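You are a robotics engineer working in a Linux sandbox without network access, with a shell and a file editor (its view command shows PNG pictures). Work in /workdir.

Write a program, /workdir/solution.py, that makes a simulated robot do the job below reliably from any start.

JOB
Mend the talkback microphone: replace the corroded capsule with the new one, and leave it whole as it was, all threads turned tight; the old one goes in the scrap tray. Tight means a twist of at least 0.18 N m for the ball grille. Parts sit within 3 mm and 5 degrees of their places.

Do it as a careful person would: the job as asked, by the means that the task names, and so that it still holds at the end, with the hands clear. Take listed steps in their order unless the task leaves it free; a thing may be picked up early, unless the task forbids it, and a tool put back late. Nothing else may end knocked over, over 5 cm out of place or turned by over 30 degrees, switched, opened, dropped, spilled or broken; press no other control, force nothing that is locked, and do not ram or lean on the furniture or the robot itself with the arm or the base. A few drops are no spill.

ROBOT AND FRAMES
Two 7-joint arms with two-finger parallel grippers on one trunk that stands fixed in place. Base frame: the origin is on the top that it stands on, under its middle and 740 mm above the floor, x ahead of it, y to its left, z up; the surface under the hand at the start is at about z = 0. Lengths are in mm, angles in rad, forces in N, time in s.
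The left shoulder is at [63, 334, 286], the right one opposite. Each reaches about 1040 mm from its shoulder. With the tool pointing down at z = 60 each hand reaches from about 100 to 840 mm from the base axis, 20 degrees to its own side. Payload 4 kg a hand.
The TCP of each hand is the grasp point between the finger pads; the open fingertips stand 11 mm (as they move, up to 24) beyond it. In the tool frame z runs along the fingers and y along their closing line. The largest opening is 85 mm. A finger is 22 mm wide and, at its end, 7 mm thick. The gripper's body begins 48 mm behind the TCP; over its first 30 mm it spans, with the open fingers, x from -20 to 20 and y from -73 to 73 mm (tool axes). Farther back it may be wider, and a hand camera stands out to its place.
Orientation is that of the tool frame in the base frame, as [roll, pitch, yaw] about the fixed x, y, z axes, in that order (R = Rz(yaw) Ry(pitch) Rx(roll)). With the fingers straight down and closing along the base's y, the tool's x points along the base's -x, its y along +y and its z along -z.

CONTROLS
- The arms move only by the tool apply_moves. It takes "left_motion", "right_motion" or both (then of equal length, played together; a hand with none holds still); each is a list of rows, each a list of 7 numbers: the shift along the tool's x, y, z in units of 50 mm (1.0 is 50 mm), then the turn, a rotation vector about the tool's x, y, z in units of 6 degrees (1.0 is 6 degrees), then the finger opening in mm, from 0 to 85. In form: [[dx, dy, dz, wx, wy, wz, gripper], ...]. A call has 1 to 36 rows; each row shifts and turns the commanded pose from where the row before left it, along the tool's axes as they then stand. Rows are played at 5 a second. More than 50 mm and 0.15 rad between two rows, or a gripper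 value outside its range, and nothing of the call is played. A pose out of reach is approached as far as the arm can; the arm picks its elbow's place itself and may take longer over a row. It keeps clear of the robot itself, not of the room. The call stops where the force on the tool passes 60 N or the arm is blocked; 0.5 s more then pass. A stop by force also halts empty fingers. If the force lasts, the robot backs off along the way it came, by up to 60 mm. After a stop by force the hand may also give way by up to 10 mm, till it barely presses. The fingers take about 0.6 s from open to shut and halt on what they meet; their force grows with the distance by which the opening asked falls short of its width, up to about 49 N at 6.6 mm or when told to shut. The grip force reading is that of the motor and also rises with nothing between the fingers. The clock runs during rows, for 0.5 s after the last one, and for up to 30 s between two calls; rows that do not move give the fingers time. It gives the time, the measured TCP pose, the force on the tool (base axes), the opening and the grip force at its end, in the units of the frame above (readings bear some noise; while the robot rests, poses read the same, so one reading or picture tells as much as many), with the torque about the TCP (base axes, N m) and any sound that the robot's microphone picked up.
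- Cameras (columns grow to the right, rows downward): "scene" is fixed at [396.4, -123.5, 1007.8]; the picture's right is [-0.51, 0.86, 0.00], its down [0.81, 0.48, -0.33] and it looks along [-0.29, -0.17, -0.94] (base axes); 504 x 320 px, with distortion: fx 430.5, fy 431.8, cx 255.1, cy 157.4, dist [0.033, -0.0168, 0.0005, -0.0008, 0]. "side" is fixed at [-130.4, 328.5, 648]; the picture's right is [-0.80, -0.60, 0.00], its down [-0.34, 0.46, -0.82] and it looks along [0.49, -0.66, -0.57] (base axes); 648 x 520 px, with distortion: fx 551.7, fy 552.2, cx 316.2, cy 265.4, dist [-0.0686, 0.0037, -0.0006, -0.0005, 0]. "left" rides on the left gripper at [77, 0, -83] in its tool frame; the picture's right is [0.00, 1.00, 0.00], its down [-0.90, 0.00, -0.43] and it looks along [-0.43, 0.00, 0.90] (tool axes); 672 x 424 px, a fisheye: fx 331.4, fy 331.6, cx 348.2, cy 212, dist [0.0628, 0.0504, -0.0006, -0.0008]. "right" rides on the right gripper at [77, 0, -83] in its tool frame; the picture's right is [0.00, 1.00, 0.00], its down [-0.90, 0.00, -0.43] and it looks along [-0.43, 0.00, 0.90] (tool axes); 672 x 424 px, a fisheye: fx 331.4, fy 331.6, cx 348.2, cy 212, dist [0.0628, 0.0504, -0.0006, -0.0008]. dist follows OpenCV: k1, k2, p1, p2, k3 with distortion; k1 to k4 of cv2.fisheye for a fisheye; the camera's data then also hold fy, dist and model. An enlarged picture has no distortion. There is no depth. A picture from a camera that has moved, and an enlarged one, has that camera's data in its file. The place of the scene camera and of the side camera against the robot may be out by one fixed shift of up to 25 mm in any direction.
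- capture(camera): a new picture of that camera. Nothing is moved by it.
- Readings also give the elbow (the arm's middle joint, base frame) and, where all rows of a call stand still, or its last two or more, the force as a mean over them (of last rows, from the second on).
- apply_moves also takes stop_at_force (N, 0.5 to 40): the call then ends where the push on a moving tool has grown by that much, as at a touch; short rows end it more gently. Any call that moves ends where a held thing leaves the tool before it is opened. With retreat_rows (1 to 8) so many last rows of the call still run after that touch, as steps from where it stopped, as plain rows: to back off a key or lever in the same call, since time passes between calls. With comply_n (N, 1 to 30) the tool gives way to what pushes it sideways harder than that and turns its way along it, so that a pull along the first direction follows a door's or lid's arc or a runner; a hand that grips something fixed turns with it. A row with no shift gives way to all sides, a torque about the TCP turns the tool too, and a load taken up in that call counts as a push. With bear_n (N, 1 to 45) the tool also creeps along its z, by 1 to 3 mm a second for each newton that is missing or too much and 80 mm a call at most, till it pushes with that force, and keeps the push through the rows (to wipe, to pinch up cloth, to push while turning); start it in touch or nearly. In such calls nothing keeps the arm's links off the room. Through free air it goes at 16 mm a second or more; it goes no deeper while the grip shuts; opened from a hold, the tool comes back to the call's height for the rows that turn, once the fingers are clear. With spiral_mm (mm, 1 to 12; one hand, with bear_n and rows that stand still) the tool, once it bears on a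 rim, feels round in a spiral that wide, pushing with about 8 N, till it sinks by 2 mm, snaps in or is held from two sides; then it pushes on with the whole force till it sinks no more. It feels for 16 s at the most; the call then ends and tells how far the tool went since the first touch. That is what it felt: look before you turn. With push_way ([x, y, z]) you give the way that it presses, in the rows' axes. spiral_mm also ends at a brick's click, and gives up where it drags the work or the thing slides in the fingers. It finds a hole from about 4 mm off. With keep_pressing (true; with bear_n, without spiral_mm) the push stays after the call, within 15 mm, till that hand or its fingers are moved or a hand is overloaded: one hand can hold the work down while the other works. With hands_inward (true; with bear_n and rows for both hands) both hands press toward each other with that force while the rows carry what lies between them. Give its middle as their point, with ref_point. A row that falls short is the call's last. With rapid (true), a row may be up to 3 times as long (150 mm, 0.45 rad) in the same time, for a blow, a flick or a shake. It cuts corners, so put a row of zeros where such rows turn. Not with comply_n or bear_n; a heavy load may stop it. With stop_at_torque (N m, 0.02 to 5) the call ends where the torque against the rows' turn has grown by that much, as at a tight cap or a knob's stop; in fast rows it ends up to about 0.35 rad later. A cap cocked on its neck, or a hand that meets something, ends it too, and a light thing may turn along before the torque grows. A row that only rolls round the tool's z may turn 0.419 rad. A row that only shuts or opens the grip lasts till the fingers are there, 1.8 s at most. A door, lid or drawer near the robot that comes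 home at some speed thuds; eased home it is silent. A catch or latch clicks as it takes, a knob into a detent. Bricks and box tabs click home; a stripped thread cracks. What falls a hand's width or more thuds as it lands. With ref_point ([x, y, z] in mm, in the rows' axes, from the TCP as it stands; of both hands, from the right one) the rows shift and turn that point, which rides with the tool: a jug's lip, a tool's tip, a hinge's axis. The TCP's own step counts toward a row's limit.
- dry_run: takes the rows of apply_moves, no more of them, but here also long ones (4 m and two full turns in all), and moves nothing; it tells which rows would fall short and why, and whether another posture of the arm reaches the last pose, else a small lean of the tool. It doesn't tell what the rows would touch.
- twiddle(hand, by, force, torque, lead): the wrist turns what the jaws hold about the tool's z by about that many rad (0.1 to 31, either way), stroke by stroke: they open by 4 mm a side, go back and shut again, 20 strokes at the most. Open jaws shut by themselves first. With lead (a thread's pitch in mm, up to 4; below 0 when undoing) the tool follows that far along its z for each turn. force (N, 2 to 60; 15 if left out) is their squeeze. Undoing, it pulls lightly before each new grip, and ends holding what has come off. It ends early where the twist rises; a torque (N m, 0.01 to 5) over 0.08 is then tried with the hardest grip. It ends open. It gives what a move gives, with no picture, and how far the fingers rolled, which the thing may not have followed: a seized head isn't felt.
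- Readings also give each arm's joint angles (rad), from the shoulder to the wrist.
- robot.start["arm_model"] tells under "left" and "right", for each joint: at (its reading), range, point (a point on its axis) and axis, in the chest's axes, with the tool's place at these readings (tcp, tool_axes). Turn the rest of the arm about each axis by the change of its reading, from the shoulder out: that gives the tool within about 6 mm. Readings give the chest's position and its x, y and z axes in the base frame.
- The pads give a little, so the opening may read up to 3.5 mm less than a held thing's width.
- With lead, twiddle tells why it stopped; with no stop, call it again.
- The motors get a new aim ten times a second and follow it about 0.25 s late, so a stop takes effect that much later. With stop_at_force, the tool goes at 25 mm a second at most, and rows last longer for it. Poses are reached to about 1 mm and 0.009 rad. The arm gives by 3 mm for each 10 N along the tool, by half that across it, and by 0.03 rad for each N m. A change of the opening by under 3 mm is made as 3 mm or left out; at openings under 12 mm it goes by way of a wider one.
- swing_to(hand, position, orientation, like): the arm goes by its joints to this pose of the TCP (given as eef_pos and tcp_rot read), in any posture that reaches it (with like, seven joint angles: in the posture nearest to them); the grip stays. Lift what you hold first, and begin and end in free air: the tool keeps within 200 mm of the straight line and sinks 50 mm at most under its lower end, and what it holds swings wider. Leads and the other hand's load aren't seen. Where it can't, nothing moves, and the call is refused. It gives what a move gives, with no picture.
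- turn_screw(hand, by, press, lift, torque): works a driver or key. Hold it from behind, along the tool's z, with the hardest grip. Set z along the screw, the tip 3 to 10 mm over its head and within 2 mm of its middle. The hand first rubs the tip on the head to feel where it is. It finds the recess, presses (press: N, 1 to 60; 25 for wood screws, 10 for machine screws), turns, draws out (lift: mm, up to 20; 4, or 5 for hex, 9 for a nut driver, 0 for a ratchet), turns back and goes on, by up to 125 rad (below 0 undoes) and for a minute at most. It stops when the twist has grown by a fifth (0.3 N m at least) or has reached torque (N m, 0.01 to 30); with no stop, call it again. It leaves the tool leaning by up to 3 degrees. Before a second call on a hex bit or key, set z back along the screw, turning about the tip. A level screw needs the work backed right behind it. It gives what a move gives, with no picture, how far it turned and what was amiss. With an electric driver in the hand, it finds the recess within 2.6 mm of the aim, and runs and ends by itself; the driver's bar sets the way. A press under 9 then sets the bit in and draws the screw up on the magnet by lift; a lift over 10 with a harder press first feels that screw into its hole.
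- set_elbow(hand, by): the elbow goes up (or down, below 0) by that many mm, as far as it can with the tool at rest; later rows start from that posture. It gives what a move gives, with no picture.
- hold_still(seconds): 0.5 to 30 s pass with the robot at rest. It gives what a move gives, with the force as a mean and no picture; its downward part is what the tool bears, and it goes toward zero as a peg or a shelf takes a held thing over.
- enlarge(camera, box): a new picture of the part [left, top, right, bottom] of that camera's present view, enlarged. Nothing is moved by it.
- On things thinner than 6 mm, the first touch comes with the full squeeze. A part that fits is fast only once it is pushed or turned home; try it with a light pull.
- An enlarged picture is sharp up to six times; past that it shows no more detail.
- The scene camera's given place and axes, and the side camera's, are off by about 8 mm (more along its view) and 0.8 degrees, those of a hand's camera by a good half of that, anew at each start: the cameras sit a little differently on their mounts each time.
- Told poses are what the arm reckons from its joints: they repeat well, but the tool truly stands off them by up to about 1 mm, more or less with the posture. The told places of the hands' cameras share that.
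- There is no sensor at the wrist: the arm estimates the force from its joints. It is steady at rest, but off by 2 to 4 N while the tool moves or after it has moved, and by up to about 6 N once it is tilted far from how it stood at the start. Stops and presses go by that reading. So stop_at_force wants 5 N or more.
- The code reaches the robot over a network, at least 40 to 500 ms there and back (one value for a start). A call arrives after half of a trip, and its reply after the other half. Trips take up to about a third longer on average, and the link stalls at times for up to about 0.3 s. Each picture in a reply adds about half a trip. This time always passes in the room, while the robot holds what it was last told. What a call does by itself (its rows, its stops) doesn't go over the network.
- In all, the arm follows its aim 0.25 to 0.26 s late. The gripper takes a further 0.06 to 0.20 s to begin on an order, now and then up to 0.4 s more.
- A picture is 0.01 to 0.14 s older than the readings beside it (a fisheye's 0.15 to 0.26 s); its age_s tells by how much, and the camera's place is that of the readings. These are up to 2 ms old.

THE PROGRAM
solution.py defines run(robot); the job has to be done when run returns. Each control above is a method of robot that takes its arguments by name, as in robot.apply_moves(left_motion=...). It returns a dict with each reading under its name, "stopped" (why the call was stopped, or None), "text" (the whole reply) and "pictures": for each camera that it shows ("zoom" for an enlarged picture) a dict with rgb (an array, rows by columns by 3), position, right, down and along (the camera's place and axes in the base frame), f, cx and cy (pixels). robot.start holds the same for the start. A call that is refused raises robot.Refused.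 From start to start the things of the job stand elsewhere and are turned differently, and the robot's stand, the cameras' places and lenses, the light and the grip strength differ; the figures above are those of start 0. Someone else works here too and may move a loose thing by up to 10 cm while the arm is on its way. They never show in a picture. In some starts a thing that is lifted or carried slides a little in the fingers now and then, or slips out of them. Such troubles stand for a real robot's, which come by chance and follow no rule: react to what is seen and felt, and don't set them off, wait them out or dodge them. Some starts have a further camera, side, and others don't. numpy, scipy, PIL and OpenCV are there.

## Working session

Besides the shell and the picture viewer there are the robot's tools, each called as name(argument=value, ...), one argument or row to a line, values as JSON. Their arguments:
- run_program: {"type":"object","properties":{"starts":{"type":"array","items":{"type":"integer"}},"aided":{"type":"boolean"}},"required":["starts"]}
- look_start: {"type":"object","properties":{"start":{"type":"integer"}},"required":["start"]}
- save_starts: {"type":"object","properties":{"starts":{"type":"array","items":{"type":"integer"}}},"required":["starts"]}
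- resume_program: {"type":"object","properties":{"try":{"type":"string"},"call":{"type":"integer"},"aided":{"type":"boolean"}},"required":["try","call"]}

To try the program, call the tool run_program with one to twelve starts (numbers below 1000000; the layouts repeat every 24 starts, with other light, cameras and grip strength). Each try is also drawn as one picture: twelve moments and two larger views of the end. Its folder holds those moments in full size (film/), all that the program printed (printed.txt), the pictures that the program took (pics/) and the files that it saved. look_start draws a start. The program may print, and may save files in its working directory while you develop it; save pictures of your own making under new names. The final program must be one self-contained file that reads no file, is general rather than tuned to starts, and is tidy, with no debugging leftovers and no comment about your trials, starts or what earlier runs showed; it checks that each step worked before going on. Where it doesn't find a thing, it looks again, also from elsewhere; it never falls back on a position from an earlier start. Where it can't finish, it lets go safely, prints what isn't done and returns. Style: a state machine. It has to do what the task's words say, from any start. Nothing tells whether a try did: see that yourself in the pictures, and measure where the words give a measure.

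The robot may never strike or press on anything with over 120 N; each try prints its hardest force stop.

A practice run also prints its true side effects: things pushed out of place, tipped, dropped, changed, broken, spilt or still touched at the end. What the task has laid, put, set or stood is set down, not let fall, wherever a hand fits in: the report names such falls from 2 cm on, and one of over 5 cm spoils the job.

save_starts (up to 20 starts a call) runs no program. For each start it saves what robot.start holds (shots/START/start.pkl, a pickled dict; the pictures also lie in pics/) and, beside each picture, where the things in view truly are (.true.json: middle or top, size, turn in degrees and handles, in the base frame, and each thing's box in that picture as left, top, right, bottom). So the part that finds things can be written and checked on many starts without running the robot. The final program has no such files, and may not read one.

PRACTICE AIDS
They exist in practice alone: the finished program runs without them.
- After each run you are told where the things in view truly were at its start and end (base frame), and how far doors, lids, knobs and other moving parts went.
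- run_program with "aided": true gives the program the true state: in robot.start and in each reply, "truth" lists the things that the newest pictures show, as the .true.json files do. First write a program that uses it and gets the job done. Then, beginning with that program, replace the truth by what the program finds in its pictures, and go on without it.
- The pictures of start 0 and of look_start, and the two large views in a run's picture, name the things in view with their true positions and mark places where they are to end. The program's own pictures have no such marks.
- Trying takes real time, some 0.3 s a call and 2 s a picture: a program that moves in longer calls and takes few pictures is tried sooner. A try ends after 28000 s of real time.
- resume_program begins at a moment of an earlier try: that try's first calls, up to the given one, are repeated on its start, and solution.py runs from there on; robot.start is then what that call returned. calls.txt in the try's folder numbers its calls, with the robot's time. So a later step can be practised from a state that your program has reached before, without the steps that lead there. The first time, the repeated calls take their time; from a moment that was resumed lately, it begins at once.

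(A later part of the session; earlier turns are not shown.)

```bash
cd /workdir; wc -l src/*.py; cat src/50_job.py
```

```text
  102 src/10_head.py
  149 src/12_view.py
  112 src/14_shapes.py
  217 src/20_kin.py
  261 src/25_things.py
  249 src/30_arm.py
  557 src/50_job.py
 1647 total


# ---------------------------------------------------------------- the job

class State(Enum):
    SURVEY = auto()
    CALIBRATE = auto()
    INSPECT = auto()
    UNSCREW = auto()
    PUT_ASIDE = auto()
    PULL = auto()
    FETCH_OLD = auto()
    SCRAP = auto()
    FETCH_NEW = auto()
    INSERT = auto()
    PRESS = auto()
    FETCH_GRILLE = auto()
    COVER = auto()
    TIGHTEN = auto()
    RECOVER = auto()
    GIVE_UP = auto()
    FINISH = auto()


class Workplace:
    """Both arms at the bench, and the moves that several steps of the job share."""

    def __init__(self, robot):
        readings = dict(robot.start)
        self.arms = [Arm(robot, name, readings) for name in HANDS]
        self.arms[0].other, self.arms[1].other = self.arms[::-1]
        self.arm = self.arms[0]  # the one at work
        self.bench = Bench()
        self.doubt = 0  # how much chance is mixed into the choice of ways, after repeated failures

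    def ways(self, arms, start, pos, rot, cost=0.0, target=None, hand=None):
        """The free approaches of these arms, the best first; the arm at work is preferred."""
        obstacles = self.bench.obstacles(target)
        return ranked(way for arm in arms for way in arm.approaches(
            start, pos, rot, obstacles, arm.hand() if hand is None else hand,
            cost + 1.5 * (arm is not self.arm) + self.doubt * arm.rng.random(len(rot))))

    def go(self, ways, opening=None, alone=True):
        """Take the first approach that can be swung to; alone, the other arm is parked first."""
        obstacles = self.bench.obstacles()
        for way in ways[:10]:
            if alone:
                self.park(way.arm.other)
            if opening not in (None, way.arm.opening):
                way.arm.grip(opening)
            if way.arm.travel(way, obstacles):
                self.arm = way.arm if alone else self.arm
                return way
        raise Trouble("no free way leads there")

    def park(self, arm):
        if not arm.parked:
            place = np.array([130, 680 * arm.side, 430])
            self.go(self.ways([arm], place, place, turn(UP, YAWS) @ DOWN), alone=False)
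            arm.parked = True

    def over_mic(self, arms, high, low):
        """Hover over the microphone, with room to come down and to roll the open hand."""
        mic = self.bench.mic
        ways = self.ways(arms, mic + high * UP, mic + low * UP, turn(UP, YAWS) @ DOWN,
                         target="mic", hand=spun(hand_balls(OPEN)))
        return self.go(ways, OPEN).arm

    def onto_mic(self, arm, hold, height, lift):
        """Approaches that bring the held part down upright, its middle to this height."""
        rot = turn(UP, YAWS) @ hold.orientation(upright=True)
        pos = self.bench.mic + height * UP - rot @ hold.middle
        return self.ways([arm], pos + lift * UP, pos, rot, target="mic",
                         hand=hand_balls(hold.part.opening))

    def see_base(self, views):
        """Set the microphone's place right by its base; tell whether that is still there."""
        guesses = grid(*square(self.bench.mic, 12, 2))
        place, score = fit(views, base_outline, guesses, 2.0, 5)
        if score > 0.35:
            self.bench.mic = at_height(place + self.arm.lean, 0)
        return score > 0.35

    def lookouts(self, point, height):
        """Hover over a place twice, with the camera on two sides of it; yield the arm there."""
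        yaw, ahead, aside = grid(YAWS, (0, -70), (0, -90, 90)).T
        rot, offsets = turn(UP, yaw) @ DOWN, np.column_stack([ahead, aside, 0 * yaw])
        pos = at_height(point, height) + (rot @ offsets[..., None])[..., 0]
        cost = np.linalg.norm(offsets, axis=1) / 60
        for _ in range(2):
            way = self.go(self.ways(self.arms, pos, pos, rot, cost, hand=hand_balls(OPEN)), OPEN)
            yield way.arm
            cost = cost + 2 * np.maximum(rot[:, :, 0] @ way.rot[:, 0], -0.6)

    def study(self, part, near):
        """Measure the part from two sides, if it lies near this place."""
        close, wide, span = [], [], 24
        part.pose = None
        for arm in self.lookouts(near, 250):
            wide.append(arm.look())
            close.append(arm.zoom(near, 2 * (span + part.SIZE) + 25))
            self.bench.update(wide)
            if not part.discover(close, near, span, self.bench.floors(near)):
                part.pose = None
                return False
            near, span = part.middle, 8
        return True

    def locate(self, part):
        """Find the part: where it was, where the last views suggest, then all over the bench."""
        if part.pose is not None and self.study(part, part.middle):
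            return
        tried = np.zeros((0, 3))
        for aside in (None, 0, 250, -250, 500, -500):
            if aside is not None:
                place = np.array([200, self.bench.mic[1] + aside])
                self.bench.update([arm.look() for arm in self.lookouts(place, 380)])
            fresh = [near for near in self.bench.sightings(part) if (apart(tried, near) > 25).all()]
            for near in fresh[:2]:
                if (apart(tried, near) > 25).all() and self.study(part, near):
                    return
                tried = np.vstack([tried, near])
        raise Trouble(f"the {part.name} is not in sight")

    def confirm(self, part):
        """Check from the hand, as it closes in, that the part is still in its place."""
        view = self.arm.zoom(part.middle, 2 * part.SIZE + 45)
        require(part.measure([view], part.nearby(6)), f"the {part.name} is no longer in its place")

    def grasps(self, part, pitches, end_on=False):
        part.end_on = end_on
        pos, rot, cost = part.grasps(pitches)
        return self.ways(self.arms, pos - 80 * rot[:, :, 2], pos, rot, cost, part,
                         hand_balls(part.opening))

    def any_grasps(self, capsule):
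        """Grasps across the capsule or, where those are cramped, by its two ends."""
        pitches = (-50, -55) if capsule is self.bench.new and capsule.axis[2] > 0.7 else range(-40, 41, 10)
        choices = [(self.grasps(capsule, pitches, end_on), end_on)
                   for end_on in [False, True][:2 - capsule.standing]]
        ways, capsule.end_on = min(choices, key=lambda c: c[0][0].score + 2 * c[1] if c[0] else math.inf)
        return ways

    def pick_up(self, part, ways):
        way, expected = self.go(ways, part.opening), part.middle
        self.confirm(part)
        shift = at_height(part.middle - expected, 0)
        self.arm.glide(way.start + shift, way.rot)
        self.arm.creep(way.pos + shift, way.rot)
        self.confirm(part)
        self.arm.clasp(part)
        self.arm.take(part)
        self.arm.withdraw()

    def set_down(self, way):
        """Lower the held part until it rests, and only then let go."""
        self.arm.creep(way.pos + 18 * UP)
        require(self.arm.touch_down(30), "the part came to rest on nothing")
        self.arm.release()
        self.arm.withdraw()

    def feel_in(self, aim, depth):
        """Lower the held part into its seat, whose rim it meets at the aim; else try round it."""
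        arm = self.arm
        arm.creep(aim + 8 * UP)
        for offset in [np.zeros(3), *heading(YAWS[::4]), *2 * heading(YAWS[1::2])]:
            arm.settle(aim + offset + 4 * UP)
            require(arm.touch_down(depth + 10), "the part met no seat")
            sunk = aim[2] - arm.pos[2]
            if sunk > depth / 2:
                return
            require(sunk > -3, "the part met something above its seat")
            arm.lift(sunk + 4)
        raise Trouble("the part does not go into its seat")


class Job(Workplace):
    """The state machine. Each state has the method of its name, which gives the next state."""

    GOALS = {State.SCRAP: "the corroded capsule is not in the scrap tray",
             State.PRESS: "the new capsule is not seated",
             State.TIGHTEN: "the ball grille is not screwed tight over the new capsule"}

    def __init__(self, robot):
        super().__init__(robot)
        self.done, self.visits, self.failures = set(), Counter(), Counter()
        self.failed = None
        self.to_turn = 0.0  # how far the grille is known to run free on its thread

    def run(self):
        state = State.SURVEY
        while state is not None:
            self.visits[state] += 1
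            try:
                state = getattr(self, state.name.lower())()
            except Trouble as trouble:
                print(f"{state.name}: {trouble}")
                self.failed = state
                self.failures[state] += 1
                state = State.RECOVER
            if state not in (None, State.GIVE_UP) and (
                    self.failures.total() > 12 or self.visits.total() > 100):
                state = State.GIVE_UP

    def survey(self):
        """Find the fixed things roughly, from higher than anything on the bench."""
        lookouts = ((210, 200, 430), (220, 380, 420), (230, 130, 480))
        lookout = lookouts[self.failures[State.SURVEY] % len(lookouts)]
        for arm in self.arms:
            arm.lift(max(0, 350 - arm.pos[2]), 40)
        for arm in sorted(self.arms, key=lambda arm: -abs(arm.pos[1])):
            place = np.multiply(lookout, (1, arm.side, 1.0))
            ways = arm.approaches(place, place, DOWN[None], [unexplored], arm.hand())
            any(arm.travel(way, [unexplored]) for way in ways[:4])
        self.bench.update([arm.look() for arm in self.arms])
        self.bench.find_mic()
        self.bench.views.sort(key=lambda view: apart(view.eye, self.bench.mic))
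        self.bench.find_leaflet()
        return State.CALIBRATE

    def calibrate(self):
        """Learn how each hand's camera sits, from three sides of the whole microphone."""
        bench = self.bench
        for arm in sorted(self.arms, key=lambda arm: apart(arm.kin.shoulder, bench.mic)):
            if arm.calibrated:
                continue
            self.over_mic([arm], 300, 210)
            close, wide = [], []
            for wrist, height in ((-2.2, 300), (2.2, 260), (0, 210)):
                arm.roll(wrist)
                arm.glide(bench.mic + height * UP)
                wide.append(arm.look().picture)
                close.append(arm.zoom(bench.mic + 90 * UP, 185))
            arm.withdraw()
            spread = np.repeat([10, 0.5, 4, 0.005], [2, 2, 3, 3])
            found = refine(close, mount_outline, np.append(bench.mic[:2], np.zeros(8)), 20, spread)
            require(agreement(close, mount_outline, found[None], 0.8)[0] > 0.5,
                    "the views of the microphone do not agree")
            arm.lean, arm.mount, arm.calibrated = found[2:4], found[4:], True
            bench.mic = at_height(found[:2] + arm.lean, 0)
            bench.update([View(picture, arm.mount) for picture in wide])
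            bench.leaflet = refine(bench.views, leaflet_outline, bench.leaflet, 14, [10, 20, 0.05])
        return State.INSPECT

    def inspect(self):
        """See where the microphone stands and what is on it, and choose the next step by that."""
        bench, grille = self.bench, self.bench.grille
        arm = self.over_mic(self.arms, 235, BALL_Z)
        wide, bases, tops = [], [], []
        for wrist in np.copysign(1.5, arm.wrist) * np.array([1, -1]):
            arm.roll(wrist)
            arm.glide(bench.mic + 235 * UP)
            wide.append(arm.look())
            bases.append(arm.zoom(bench.mic + BASE_H * UP, 155))
            tops.append(arm.zoom(bench.mic + BALL_Z * UP, 85))
        bench.update(wide)
        if not self.see_base(bases):
            bench.find_mic()
            return State.INSPECT
        xs, ys = square(bench.mic, 6, 1.5)
        if grille.pose is None or grille.middle[2] > BOSS_Z:
            guesses = grille.guesses(xs, ys, BOSS_Z + np.arange(-10, 12, 2))
            if grille.measure(tops, guesses, (5, 5, 2, 0.001, 0.001)):
                if State.PRESS not in self.done or grille.middle[2] > BALL_Z + THREAD_DEPTH + 2.5:
                    return State.UNSCREW
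                if State.TIGHTEN in self.done and grille.middle[2] < BALL_Z + 1.2:
                    return State.FINISH
                return State.TIGHTEN
            grille.pose = None
            self.locate(grille)
            return State.INSPECT
        empty = fit(tops, socket_outline, grid(xs, ys, [BOSS_Z]), 1.0, [5, 5, 0.01])[1] > 0.7
        bench.mic_top = bench.new.balls((FACE_Z - CAPSULE_H / 2) * UP, -UP)[3 * empty:]
        if empty:
            self.done = (self.done | {State.PULL}) - {State.INSERT, State.PRESS}
        if State.PULL not in self.done:
            return State.PULL
        if State.SCRAP not in self.done and self.failures[State.FETCH_OLD] < 3:
            return State.FETCH_OLD
        if State.INSERT not in self.done:
            if not empty:
                bench.new.put(bench.mic + FACE_Z * UP, -UP)
            return State.FETCH_NEW
        return State.FETCH_GRILLE if State.PRESS in self.done else State.PRESS

    def strokes(self, wrist):
        """Grip the ball on the microphone again and again, each time from this roll."""
        arm, grille = self.arm, self.bench.grille
        arm.roll(wrist)
        arm.glide(at_height(grille.middle, arm.pos[2]))
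        arm.creep(grille.middle + grille.DEPTH * UP)
        self.confirm(grille)
        place = grille.middle + grille.DEPTH * UP
        for stroke in range(8):
            arm.settle(place)
            arm.clasp(grille)
            yield stroke
            place = at_height(place, arm.pos[2])
            arm.grip(66)
            arm.roll(wrist)
        raise Trouble("the ball grille turns without end")

    def unscrew(self):
        """Undo the grille, bearing on it at first so that the base does not turn along."""
        arm, grille = self.arm, self.bench.grille
        for stroke in self.strokes(2.6):
            press = 0 if stroke else 6
            arm.lift(-press, 1)
            arm.screw(-0.8)
            arm.lift(press, 1)
            arm.screw(-4.4)
            height = arm.pos[2]
            if arm.nudge(5) > -8 and arm.pos[2] > height + 2.5:
                break
            arm.nudge(-5)
        grille.put(arm.pos - grille.DEPTH * UP, -UP)
        arm.take(grille)
        arm.withdraw()
        return State.COVER if State.PRESS in self.done else State.PUT_ASIDE

    def put_aside(self):
        """Set the held part on a bare spot; the new capsule so that it can be taken to fit."""
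        arm, part = self.arm, self.arm.hold.part
        spots, cost = self.bench.free_spots([one.kin.column for one in self.arms])
        rot = np.tile(turn(UP, YAWS[::2]) @ arm.hold.orientation(), (len(spots), 1, 1))
        axes = rot @ arm.hold.axis
        middles = np.repeat(spots, 12, 0) + part.rest(axes[0]) * UP
        pos = middles - rot @ arm.hold.middle
        hand = np.vstack([arm.hand(), hand_balls(part.opening)])
        ways = self.ways([arm], pos + 90 * UP, pos, rot, np.repeat(cost, 12), hand=hand)
        if part is self.bench.new:
            for index in list(dict.fromkeys(way.index for way in ways))[:25]:
                part.put(middles[index], axes[index])
                if self.grasps_to_insert():
                    ways.sort(key=lambda way: way.index != index)
                    break
            part.pose, part.end_on = None, abs(arm.hold.axis[1]) > 0.5
        self.set_down(self.go(ways))
        return State.INSPECT

    def tug(self, most):
        """Pull upward a little at a time; tell whether the load came free before it lifted all."""
        arm = self.arm
        height, unloaded = arm.pos[2], arm.nudge(0)
        for step in range(1, 30):
            pull, rise = unloaded - arm.nudge(1), arm.pos[2] - height
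            if rise > 3 and pull < 7:
                return True
            if rise > 2 and pull > 10 or pull > most:
                break
        arm.nudge(-step)
        return False

    def hold_base_down(self):
        """The other hand straddles the stem and presses on the base."""
        helper, mic, opening = self.arm.other, self.bench.mic, 70.0
        yaw, pitch = grid(YAWS, np.radians([35, 40, 45, 50, -60, -65, -70])).T
        rot = turn(UP, yaw) @ turn(np.eye(3)[1], -pitch) @ DOWN
        tips = np.column_stack([11 * np.sign(pitch), 0 * yaw, 0 * yaw + finger_reach(opening)])
        pos = mic + (BASE_H + 8) * UP - (rot @ tips[..., None])[..., 0]
        obstacles = [*self.bench.obstacles("mic"), self.arm.body()]
        ways = helper.approaches(pos - 80 * rot[:, :, 2], pos, rot, obstacles, hand_balls(opening))
        way = self.go(ways, opening, alone=False)
        helper.creep(way.pos, way.rot)
        require(helper.touch_down(16), "the base is not where it was seen")
        unloaded = helper.nudge(1)
        require(any(helper.nudge(-1) > unloaded + 30 for _ in range(20)), "the base gives way")

    def pull(self):
        """Pull the corroded capsule off; if the microphone lifts with it, hold that down."""
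        arm, old = self.arm, self.bench.old
        old.put(self.bench.mic + (FACE_Z - CAPSULE_H / 2) * UP, -UP)
        arm.grip(50)
        arm.creep(self.bench.mic + (FACE_Z + 1) * UP)
        arm.settle(self.bench.mic + (FACE_Z + 1) * UP)
        arm.clasp(old)
        hold, old.pose = Hold.of(old, arm.pos, arm.rot), None
        if not self.tug(20):
            self.hold_base_down()
            require(self.tug(48), "the corroded capsule does not come off")
        arm.hold = hold
        arm.withdraw()
        arm.other.withdraw()
        return State.SCRAP

    def fetch_old(self):
        old = self.bench.old
        self.locate(old)
        if self.bench.in_tray(old.middle):
            self.done.add(State.SCRAP)
            return State.INSPECT
        self.pick_up(old, self.any_grasps(old))
        return State.SCRAP

    def scrap(self):
        """Set the corroded capsule down in the tray; FETCH_OLD then checks that it lies there."""
        arm, bench = self.arm, self.bench
        rot, lean = leaning(arm.hold.orientation(), (0, 12, 24))
        aim = at_height(bench.tray, TRAY_FLOOR + bench.old.rest(rot[0] @ arm.hold.axis))
        pos = aim - rot @ arm.hold.middle
        way = self.go(self.ways([arm], pos + 150 * UP, pos, rot, 6 * lean,
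                                hand=hand_balls(bench.old.opening)))
        bench.update([arm.look()])
        if apart(aim, bench.tray) > 12:
            return State.SCRAP
        self.set_down(way)
        return State.FETCH_OLD

    def grasps_to_insert(self):
        """The good grasps of the new capsule with which it can go straight into the socket."""
        new, onward, ways = self.bench.new, {}, []
        for way in self.grasps(new, (0, 10, 20, 30)):
            hold = Hold.of(new, way.pos, way.rot)
            tilt = round(math.degrees(math.acos(hold.axis[2])) / 10)
            if hold.axis[0] > 0.1 or tilt > 9:
                continue
            if (way.arm, tilt) not in onward:
                ends = self.onto_mic(way.arm, hold, FACE_Z - CAPSULE_H / 2, 45)
                onward[way.arm, tilt] = np.reshape([[end.score, *end.posture] for end in ends], (-1, 8))
            ends = onward[way.arm, tilt]
            way.score += 0.25 * np.abs(ends - [0, *way.posture]).sum(1).min(initial=math.inf)
            ways.append(way)
        return ranked(way for way in ways if way.score < 11)

    def fetch_new(self):
        new = self.bench.new
        self.locate(new)
        ways = self.grasps_to_insert()
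        if ways:
            self.pick_up(new, ways)
            return State.INSERT
        self.pick_up(new, self.any_grasps(new))
        return State.PUT_ASIDE

    def insert(self):
        """Line the stub up with the socket, as one camera sees both, and lower it in."""
        arm, hold, mic = self.arm, self.arm.hold, self.bench.mic
        way = self.go(self.onto_mic(arm, hold, FACE_Z - CAPSULE_H / 2, 45))
        arm.settle(way.start, way.rot)
        x, _, z = face = hold.middle - CAPSULE_H / 2 * hold.axis
        guesses = grid(around(x, 12, 0.5), around(0, 1, 0.5), around(z, 12, 0.5),
                       [0], [math.atan2(hold.axis[2], hold.axis[0])])
        view = arm.zoom(arm.pos + arm.rot @ face, 55)
        face, score = fit([view], face_outline(arm.pos, arm.rot), guesses, 0.35,
                          [5, 1, 5, 0.001, 0.001])
        require(score > 0.35, "the capsule sits askew in the fingers")
        hold.middle = face[:3] + CAPSULE_H / 2 * hold.axis
        socket, score = fit([arm.zoom(mic + BOSS_Z * UP, 60)], socket_outline,
                            grid(*square(mic, 12, 1), [BOSS_Z]), 1.0, [5, 5, 0.01])
        require(score > 0.35, "the socket is not in sight")
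        self.feel_in(socket - arm.rot @ (face[:3] + CAPSULE_H * hold.axis), STUB_H - 1)
        self.done.add(State.INSERT)
        arm.sounds = ""
        arm.release()
        arm.glide(arm.pos - 45 * arm.rot[:, 2] + 5 * UP, step=10)
        arm.lift(40)
        self.bench.mic_top = hold.part.balls((FACE_Z - CAPSULE_H / 2) * UP, -UP)
        return State.INSPECT

    def press(self):
        """Press the new capsule home with the shut fingers, till it snaps or the push is ample."""
        arm = self.arm
        on_face = self.bench.mic + (FACE_Z + finger_reach(SHUT)) * UP
        arm.grip(SHUT)
        arm.creep(on_face + 12 * UP)
        arm.settle(on_face + 10 * UP)
        if not arm.touch_down(16) or abs(arm.pos[2] - on_face[2]) > 3:
            self.done.discard(State.INSERT)
            raise Trouble("the new capsule does not stand in the socket")
        require(any(arm.nudge(-1) > 50 or "snap" in arm.sounds for _ in range(30)),
                "the new capsule gives way")
        arm.withdraw()
        self.done.add(State.PRESS)
        return State.FETCH_GRILLE

    def fetch_grille(self):
        grille = self.bench.grille
        self.locate(grille)
        onward = State.COVER if grille.upright else State.PUT_ASIDE
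        self.pick_up(grille, self.grasps(grille, (-60, -55, -50, *range(-40, 41, 10))))
        return onward

    def cover(self):
        """Set the grille over the new capsule, down onto its thread."""
        arm, bench, hold = self.arm, self.bench, self.arm.hold
        on_boss = BOSS_Z + COLLAR_FOOT
        way = self.go(self.onto_mic(arm, hold, on_boss, 60))
        arm.settle(way.start, way.rot)
        require(self.see_base([arm.zoom(bench.mic + BASE_H * UP, 155)]),
                "the microphone is no longer in its place")
        x, y, z = middle = arm.pos + arm.rot @ hold.middle
        guesses = grid([x], [y], around(z - 5, 10, 0.5), [0], [-math.pi / 2])
        pose, score = fit([arm.zoom(middle, 85)], grille_outline, guesses, 1.0,
                          (1, 1, 5, 0.001, 0.001))
        require(score > 0.2, "the ball grille sits askew in the fingers")
        hold.middle = (pose[:3] - arm.pos) @ arm.rot
        self.feel_in(bench.mic + on_boss * UP - arm.rot @ hold.middle, 5)
        arm.release()
        arm.withdraw()
        bench.mic_top = bench.grille.balls((BALL_Z + THREAD_DEPTH) * UP, -UP)
        self.to_turn = THREAD_DEPTH / THREAD_PITCH * math.tau
        return State.INSPECT

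    def tighten(self):
        """Screw the grille down, slowly near the end, until the twist stays high."""
        arm, running = self.arm, []
        for _ in self.strokes(-2.4):
            arm.lift(-2, 1)
            while arm.wrist < 2.2:
                angle = 1.0 if self.to_turn > 3 else 0.15
                twist, self.to_turn = arm.screw(angle), self.to_turn - angle
                if len(running) < 3 or twist < np.median(running) + 0.2:
                    running.append(twist)
                elif np.mean([arm.screw(0.03) for _ in range(4)]) > np.median(running) + 0.3:
                    arm.grip(OPEN)
                    arm.withdraw()
                    self.done.add(State.TIGHTEN)
                    return State.INSPECT
            arm.lift(2, 1)

    def recover(self):
        """Let go of what is not carried, draw back, and begin again from what can be seen."""
        self.doubt = min(self.failures[self.failed] - 1, 3)
        for arm in (self.arm, self.arm.other):
            with suppress(Trouble):
                arm.call("hold_still", seconds=3)
            arm.hold = arm.hold if arm.holding() else None
            if arm.hold is None and arm.opening == SHUT and arm.width > 5:
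                arm.grip(min(arm.width + 18, OPEN))
            arm.withdraw()
        if self.arm.hold is not None:
            again = self.failed is not State.RECOVER and self.failures[self.failed] % 2
            carried = (State.SCRAP, State.INSERT, State.COVER)
            return self.failed if again and self.failed in carried else State.PUT_ASIDE
        return State.INSPECT if all(arm.calibrated for arm in self.arms) else State.SURVEY

    def give_up(self):
        """Set down whatever is held, straight below the hand, and tell what is not done."""
        for arm in self.arms:
            with suppress(Trouble):
                if arm.holding():
                    arm.touch_down(arm.pos[2])
                    arm.release()
                    arm.lift(100)
        return self.finish()

    def finish(self):
        for arm in self.arms:
            with suppress(Trouble):
                if self.bench.leaflet is not None:
                    self.park(arm)
        missing = [text for state, text in self.GOALS.items() if state not in self.done]
        print("Not done: " + "; ".join(missing) if missing else "The microphone is mended.")


def run(robot):
    Job(robot).run()
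```

```bash
cd /workdir; cat src/10_head.py src/30_arm.py
```

```text
"""Replace the corroded capsule of the talkback microphone.

The hand cameras find the things by fitting their outlines to the pictures, and a state machine
takes the steps. Lengths are in mm, angles in rad and forces in N, in the robot's base frame.
"""
import math
from collections import Counter
from contextlib import suppress
from dataclasses import dataclass
from enum import Enum, auto

import cv2
import numpy as np
from scipy.ndimage import map_coordinates
from scipy.spatial.distance import cdist
from scipy.spatial.transform import Rotation

HANDS = ("left", "right")
UP = np.array([0.0, 0.0, 1.0])
DOWN = np.diag([-1.0, 1.0, -1.0])  # fingers down, closing along y, camera toward the robot
YAWS = np.radians(np.arange(-180, 180, 15))
OPEN, SHUT = 85.0, 0.0
ROW_SHIFT, ROW_TURN = 50.0, math.radians(6)  # the units of a row of apply_moves

# The microphone: its base, the threaded boss with the socket, the middle of the ball grille.
BASE_R, BASE_H = 60.0, 11.0
BOSS_Z, BOSS_R, SOCKET_R = 136.0, 15.0, 7.25
BALL_Z, THREAD_PITCH, THREAD_DEPTH = 156.5, 1.0, 3.0
# The grille: a ball of mesh with a smooth band and a collar. Depths count from the ball's middle.
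BALL_R, BAND_R, COLLAR_R, MOUTH_R = 27.0, 26.6, 19.4, 15.6
BAND_TOP, BAND_FOOT, COLLAR_TOP, COLLAR_FOOT = -5.1, 3.1, 18.9, 28.6
# A capsule: a body with a white face in a flat rim at one end and a stub at the other.
CAPSULE_R, BODY_H, STUB_R, STUB_H = 11.5, 26.0, 6.7, 7.0
FACE_R, RIM_R, FACE_OVER_RIM = 9.2, 10.5, 0.25
CAPSULE_H, FACE_Z = BODY_H + STUB_H, BOSS_Z + BODY_H
# What stands round about.
TRAY_SIZE, TRAY_WALL, TRAY_FLOOR, CLUTTER_H = (130.0, 100.0, 25.0), 3.0, 4.0, 14.0
LEAFLET_W, LEAFLET_H, LEAFLET_D, LEAFLET_LEAN = 420.0, 287.0, 145.0, math.radians(20)


class Trouble(Exception):
    """A step did not work out; the state machine looks again and decides."""


def require(condition, otherwise):
    if not condition:
        raise Trouble(otherwise)


def unit(v):
    return v / np.linalg.norm(v, axis=-1, keepdims=True)


def dot(a, b):
    return (a * b).sum(-1, keepdims=True)


def turn(axis, angle):
    """Rotation matrices about one unit axis, for one angle or an array of them."""
    k = np.cross(np.eye(3), axis)
    angle = np.asarray(angle, float)[..., None, None]
    return np.eye(3) + np.sin(angle) * k + (1 - np.cos(angle)) * (k @ k)


def heading(yaw, tilt=0.0):
    """The level direction of this yaw, turned about y so that x rises by the tilt."""
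    return np.stack([np.cos(yaw) * np.cos(tilt), np.sin(yaw), np.cos(yaw) * np.sin(tilt)], -1)


def bearing(axis):
    """The yaw and tilt that give this heading."""
    x, y, z = np.moveaxis(unit(axis), -1, 0)
    return np.stack([np.arctan2(y, np.hypot(x, z)), np.arctan2(z, x)], -1)


def at_height(point, z):
    point = np.asarray(point, float)
    return np.stack(np.broadcast_arrays(point[..., 0], point[..., 1], z), -1)


def apart(a, b):
    """The level distance between points."""
    return np.linalg.norm(a[..., :2] - b[..., :2], axis=-1)


def grid(*ranges):
    return np.stack(np.meshgrid(*ranges, indexing="ij"), -1).reshape(-1, len(ranges))


def around(value, span, step):
    return value + np.arange(-span, span + step / 2, step)


def square(middle, span, step):
    return around(middle[0], span, step), around(middle[1], span, step)


def leaning(rot, leans, yaws=YAWS[::2]):
    """The orientation at many yaws and leaned to all sides (by degrees); and each one's lean."""
    table = [(lean, side) for lean in np.radians(leans) for side in (YAWS[::3] if lean else [0.0])]
    rots = [turn(heading(side), lean) @ turn(UP, yaws) @ rot for lean, side in table]
    return np.concatenate(rots), np.repeat(np.array(table)[:, 0], len(yaws))


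# ---------------------------------------------------------------- one arm

@dataclass
class Approach:
    """A way to a pose: the posture to swing to, from which the tool goes straight."""
    score: float
    arm: "Arm"
    index: int
    posture: np.ndarray
    start: np.ndarray
    pos: np.ndarray
    rot: np.ndarray


def ranked(ways):
    return sorted(ways, key=lambda way: way.score)


class Arm:
    """One arm: its readings, its camera, its straight moves and its planned swings."""

    def __init__(self, robot, name, readings):
        self.robot, self.name, self.readings = robot, name, readings
        self.kin = Kinematics(robot.start["arm_model"][name], np.array(readings["chest position"]))
        self.side = np.sign(self.kin.shoulder[1])
        self.lens = robot.start["pictures"][name]
        self.lens_pose = self.pos, self.rot
        self.mount, self.lean = np.zeros(6), np.zeros(3)
        self.opening = min(self.width, OPEN)
        self.hold = self.other = self.way_out = None
        self.parked = self.calibrated = False
        self.sounds = ""
        self.rng = np.random.default_rng(0)

    def read(self, key):
        return np.array(self.readings[f"{self.name}_{key}"], float)

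    @property
    def pos(self):
        return self.read("eef_pos")

    @property
    def rot(self):
        return Rotation.from_euler("xyz", self.read("tcp_rot")).as_matrix()

    @property
    def posture(self):
        return self.read("joint angles")

    @property
    def wrist(self):
        """The roll of the hand about its own axis, from the middle of its range."""
        return self.posture[6] * np.sign(self.kin.axes[6, 2])

    @property
    def width(self):
        return float(self.read("gripper_width"))

    def call(self, control, **arguments):
        reply = getattr(self.robot, control)(**arguments)
        self.readings.update(reply)
        self.sounds += str(reply.get("heard", ""))
        require(self.hold is None or self.holding(), f"the {self.name} hand has lost its load")
        return reply

    def holding(self):
        return self.hold is not None and self.width > 0.8 * self.hold.part.WIDTH

    # The camera.

    def look(self):
        self.call("hold_still", seconds=0.5)
        return View(self.call("capture", camera=self.name)["pictures"][self.name], self.mount)

    def zoom(self, point, size):
        """An enlarged view of so many mm round a point."""
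        self.call("hold_still", seconds=0.5)
        lens, (pos, rot) = View(self.lens, self.mount), self.lens_pose
        seen = pos + rot @ (self.rot.T @ (point - self.pos))
        half = max(28, size / 2 * self.lens["f"] / np.linalg.norm(seen - lens.eye))
        middle, limit = np.array(lens.project(seen)), self.lens["rgb"].shape[1::-1]
        box = np.clip([middle - half, middle + half], 0, limit).astype(int)
        if np.diff(box, axis=0).min() < 20:
            return self.look()
        reply = self.call("enlarge", camera=self.name, box=box.ravel().tolist())
        return View(reply["pictures"]["zoom"], self.mount)

    # Straight moves.

    def play(self, rows, **guards):
        """Play rows of shifts (mm) and turns (rad); give the reason if they were stopped."""
        rows = [[*map(float, row), self.opening] for row in rows / np.repeat([ROW_SHIFT, ROW_TURN], 3)]
        for first in range(0, len(rows), 36):
            motion = {f"{self.name}_motion": rows[first:first + 36]}
            stopped = self.call("apply_moves", **motion, **guards)["stopped"]
            if stopped:
                return stopped
        return None

    def line(self, shift, twist=np.zeros(3), step=30.0):
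        """The rows for a shift in base axes and a turn in tool axes."""
        count = max(1, math.ceil(np.linalg.norm(shift) / step), math.ceil(np.linalg.norm(twist) / 0.12))
        axes = self.rot @ Rotation.from_rotvec(np.outer(range(count), twist / count)).as_matrix()
        return np.column_stack([shift @ axes, np.tile(twist, (count, 1))]) / count

    def glide(self, pos, rot=None, step=30.0, **guards):
        """Go straight to a pose; fingers that come off what they leaned on only pause the move."""
        for _ in range(2):
            twist = Rotation.from_matrix(np.eye(3) if rot is None else self.rot.T @ rot).as_rotvec()
            stopped = self.play(self.line(pos - self.pos, twist, step), **guards)
            if "left the tool" not in str(stopped):
                break
        require(not stopped, f"the {self.name} arm was stopped: {stopped}")

    def creep(self, pos, rot=None):
        """Go slowly into a tight place, and stop at anything in the way."""
        self.glide(pos, rot, step=5, stop_at_force=12)

    def settle(self, pos, rot=None):
        """Make up for what a move fell short by."""
        for _ in range(3):
            self.glide(pos, rot)
            if np.linalg.norm(pos - self.pos) < 0.35:
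                break

    def lift(self, by, step=20.0):
        self.glide(self.pos + by * UP, step=step)

    def roll(self, wrist):
        count = max(1, math.ceil(abs(wrist - self.wrist) / 0.3))
        self.play(np.tile([0, 0, 0, 0, 0, (wrist - self.wrist) / count], (count, 1)))

    def screw(self, angle):
        """Turn about the tool's axis, following the thread; give the twist against the turn."""
        count = math.ceil(abs(angle) / 0.3)
        self.play(np.tile([0, 0, THREAD_PITCH / math.tau, 0, 0, 1], (count, 1)) * angle / count)
        return self.read("torque")[2] * np.sign(angle)

    def touch_down(self, reach):
        """Sink slowly until something is felt; tell whether it was."""
        return bool(self.play(self.line(-reach * UP, step=1.2), stop_at_force=6))

    def nudge(self, up):
        """Ask for a small step up or down; give the upward force on the hand after it."""
        self.play(np.vstack([self.line(up * UP, step=1.0), np.zeros((2, 6))]))
        return self.read("mean force")[2]

    def grip(self, opening):
        self.opening = opening
        self.play(np.zeros((2, 6)))
        return self.width

    def clasp(self, part):
        """Shut the fingers, and check by their width that they have the part."""
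        require(abs(self.grip(SHUT) - part.width) < 3, f"the fingers missed the {part.name}")

    def take(self, part):
        self.hold, part.pose = Hold.of(part, self.pos, self.rot), None

    def release(self):
        hold, self.hold = self.hold, None
        hold.part.put(self.pos + self.rot @ hold.middle, self.rot @ hold.axis)
        self.grip(hold.part.opening)

    def withdraw(self):
        """Go back to where the last straight approach began."""
        way_out, self.way_out = self.way_out, None
        if way_out is not None:
            self.glide(way_out, step=15)

    # Planned swings.

    def hand(self, opening=None):
        balls = hand_balls(self.width if opening is None else opening)
        if self.hold is None:
            return balls
        return np.concatenate([balls, self.hold.part.balls(self.hold.middle, self.hold.axis)])

    def body(self):
        """This arm as an obstacle for the other one."""
        middles, radii = self.kin.balls(self.posture[None], self.hand())
        return beads(np.column_stack([middles[0], radii])[radii > 7])

    def gaps(self, postures, hand, obstacles):
        """How far each posture stays from the obstacles, the trunk and the arm itself."""
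        middles, radii = self.kin.balls(postures, hand)
        points = self.kin.forward(postures)[0]
        own = [self.kin.column, rod(points[:, 1:2], points[:, 3:4], 50)]
        fixed = [*obstacles, *TRUNK, self.other.kin.column, bench_top]
        return np.minimum(clearance(middles, radii, fixed), clearance(middles[:, 9:], radii[9:], own))

    def approaches(self, start, pos, rot, obstacles, hand, cost=0.0):
        """Rank the ways of going straight from the starts to the poses, the best first."""
        start, pos = np.broadcast_arrays(start, pos + np.zeros((len(rot), 3)))
        stations = [pos + (start - pos) * share for share in (0, 0.15, 0.4, 0.7, 1)]
        room = np.min([clearance(place_balls(hand, p, rot), hand[:, 3], [*obstacles, *TRUNK])
                       for p in stations], axis=0)
        cost = cost + 12 / (2 + np.clip(room, 0, 30))
        roomy = np.flatnonzero(room > 0)
        roomy = roomy[np.argsort(cost[roomy])[:400]]
        index, q, swivel = self.kin.postures(pos[roomy], rot[roomy])
        index = roomy[index]
        effort = np.abs(q - self.posture).sum(1) * (0.4 if self.hold else 0.15)
        score = cost[index] + 0.5 * swivel ** 2 + effort
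        best = np.argsort(score + 0.3 / self.kin.slack(q))[:1500]
        index, q, score = index[best], q[best], score[best]
        slack, gap = np.full(len(q), 0.5), np.full(len(q), 40.0)
        for station in stations[::2] if len(q) else []:
            q, reached = self.kin.follow(q, station[index], rot[index])
            slack = np.minimum(slack, self.kin.slack(q) * reached)
            gap = np.minimum(gap, self.gaps(q, hand[hand[:, 2] < -65], obstacles))
        good = np.flatnonzero((slack > 0.06) & (gap > 8))
        score = score[good] + 0.15 / slack[good] + 15 / gap[good]
        return [Approach(s, self, index[k], q[k], start[index[k]], pos[index[k]], rot[index[k]])
                for s, k in sorted(zip(score, good))]

    def travel(self, way, obstacles):
        """Swing to the start of an approach along a free path; tell whether it got there."""
        hand, obstacles = self.hand(), [*obstacles, self.other.body()]
        ends, self.way_out = np.array([self.posture, way.posture]), None
        end_gaps = self.gaps(ends, hand, obstacles)
        if end_gaps[1] < 0:
            return False

        rearmost = min(60, self.pos[0], way.start[0]) - 20 if self.hold else -math.inf

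        def free(postures):
            """Whether the arm has room, and keeps what it carries over the bench."""
            away = np.abs(postures[:, None] - ends).max(-1)
            needed = np.minimum((end_gaps - 3 + 60 * away).min(1), 25)
            return ((self.gaps(postures, hand, obstacles) > needed)
                    & (self.kin.forward(postures)[2][:, 0] > rearmost))

        path = find_path(*ends, free, self.kin.low + 0.05, self.kin.high - 0.05, self.rng) or []
        for a, b in zip(path, path[1:]):
            stops = np.linspace(a, b, 1 + math.ceil(np.abs(a - b).max() / 1.2))[1:]
            for q, pos, rot in zip(stops, *self.kin.forward(stops)[2:]):
                angles = Rotation.from_matrix(rot).as_euler("xyz")
                try:
                    stopped = self.call("swing_to", hand=self.name, position=pos.tolist(),
                                        orientation=angles.tolist(), like=q.tolist())["stopped"]
                except self.robot.Refused:
                    return False
                self.parked = False
                require(not stopped, f"the {self.name} arm was stopped on its way: {stopped}")
        self.way_out = way.start if path else None
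        return bool(path)
```

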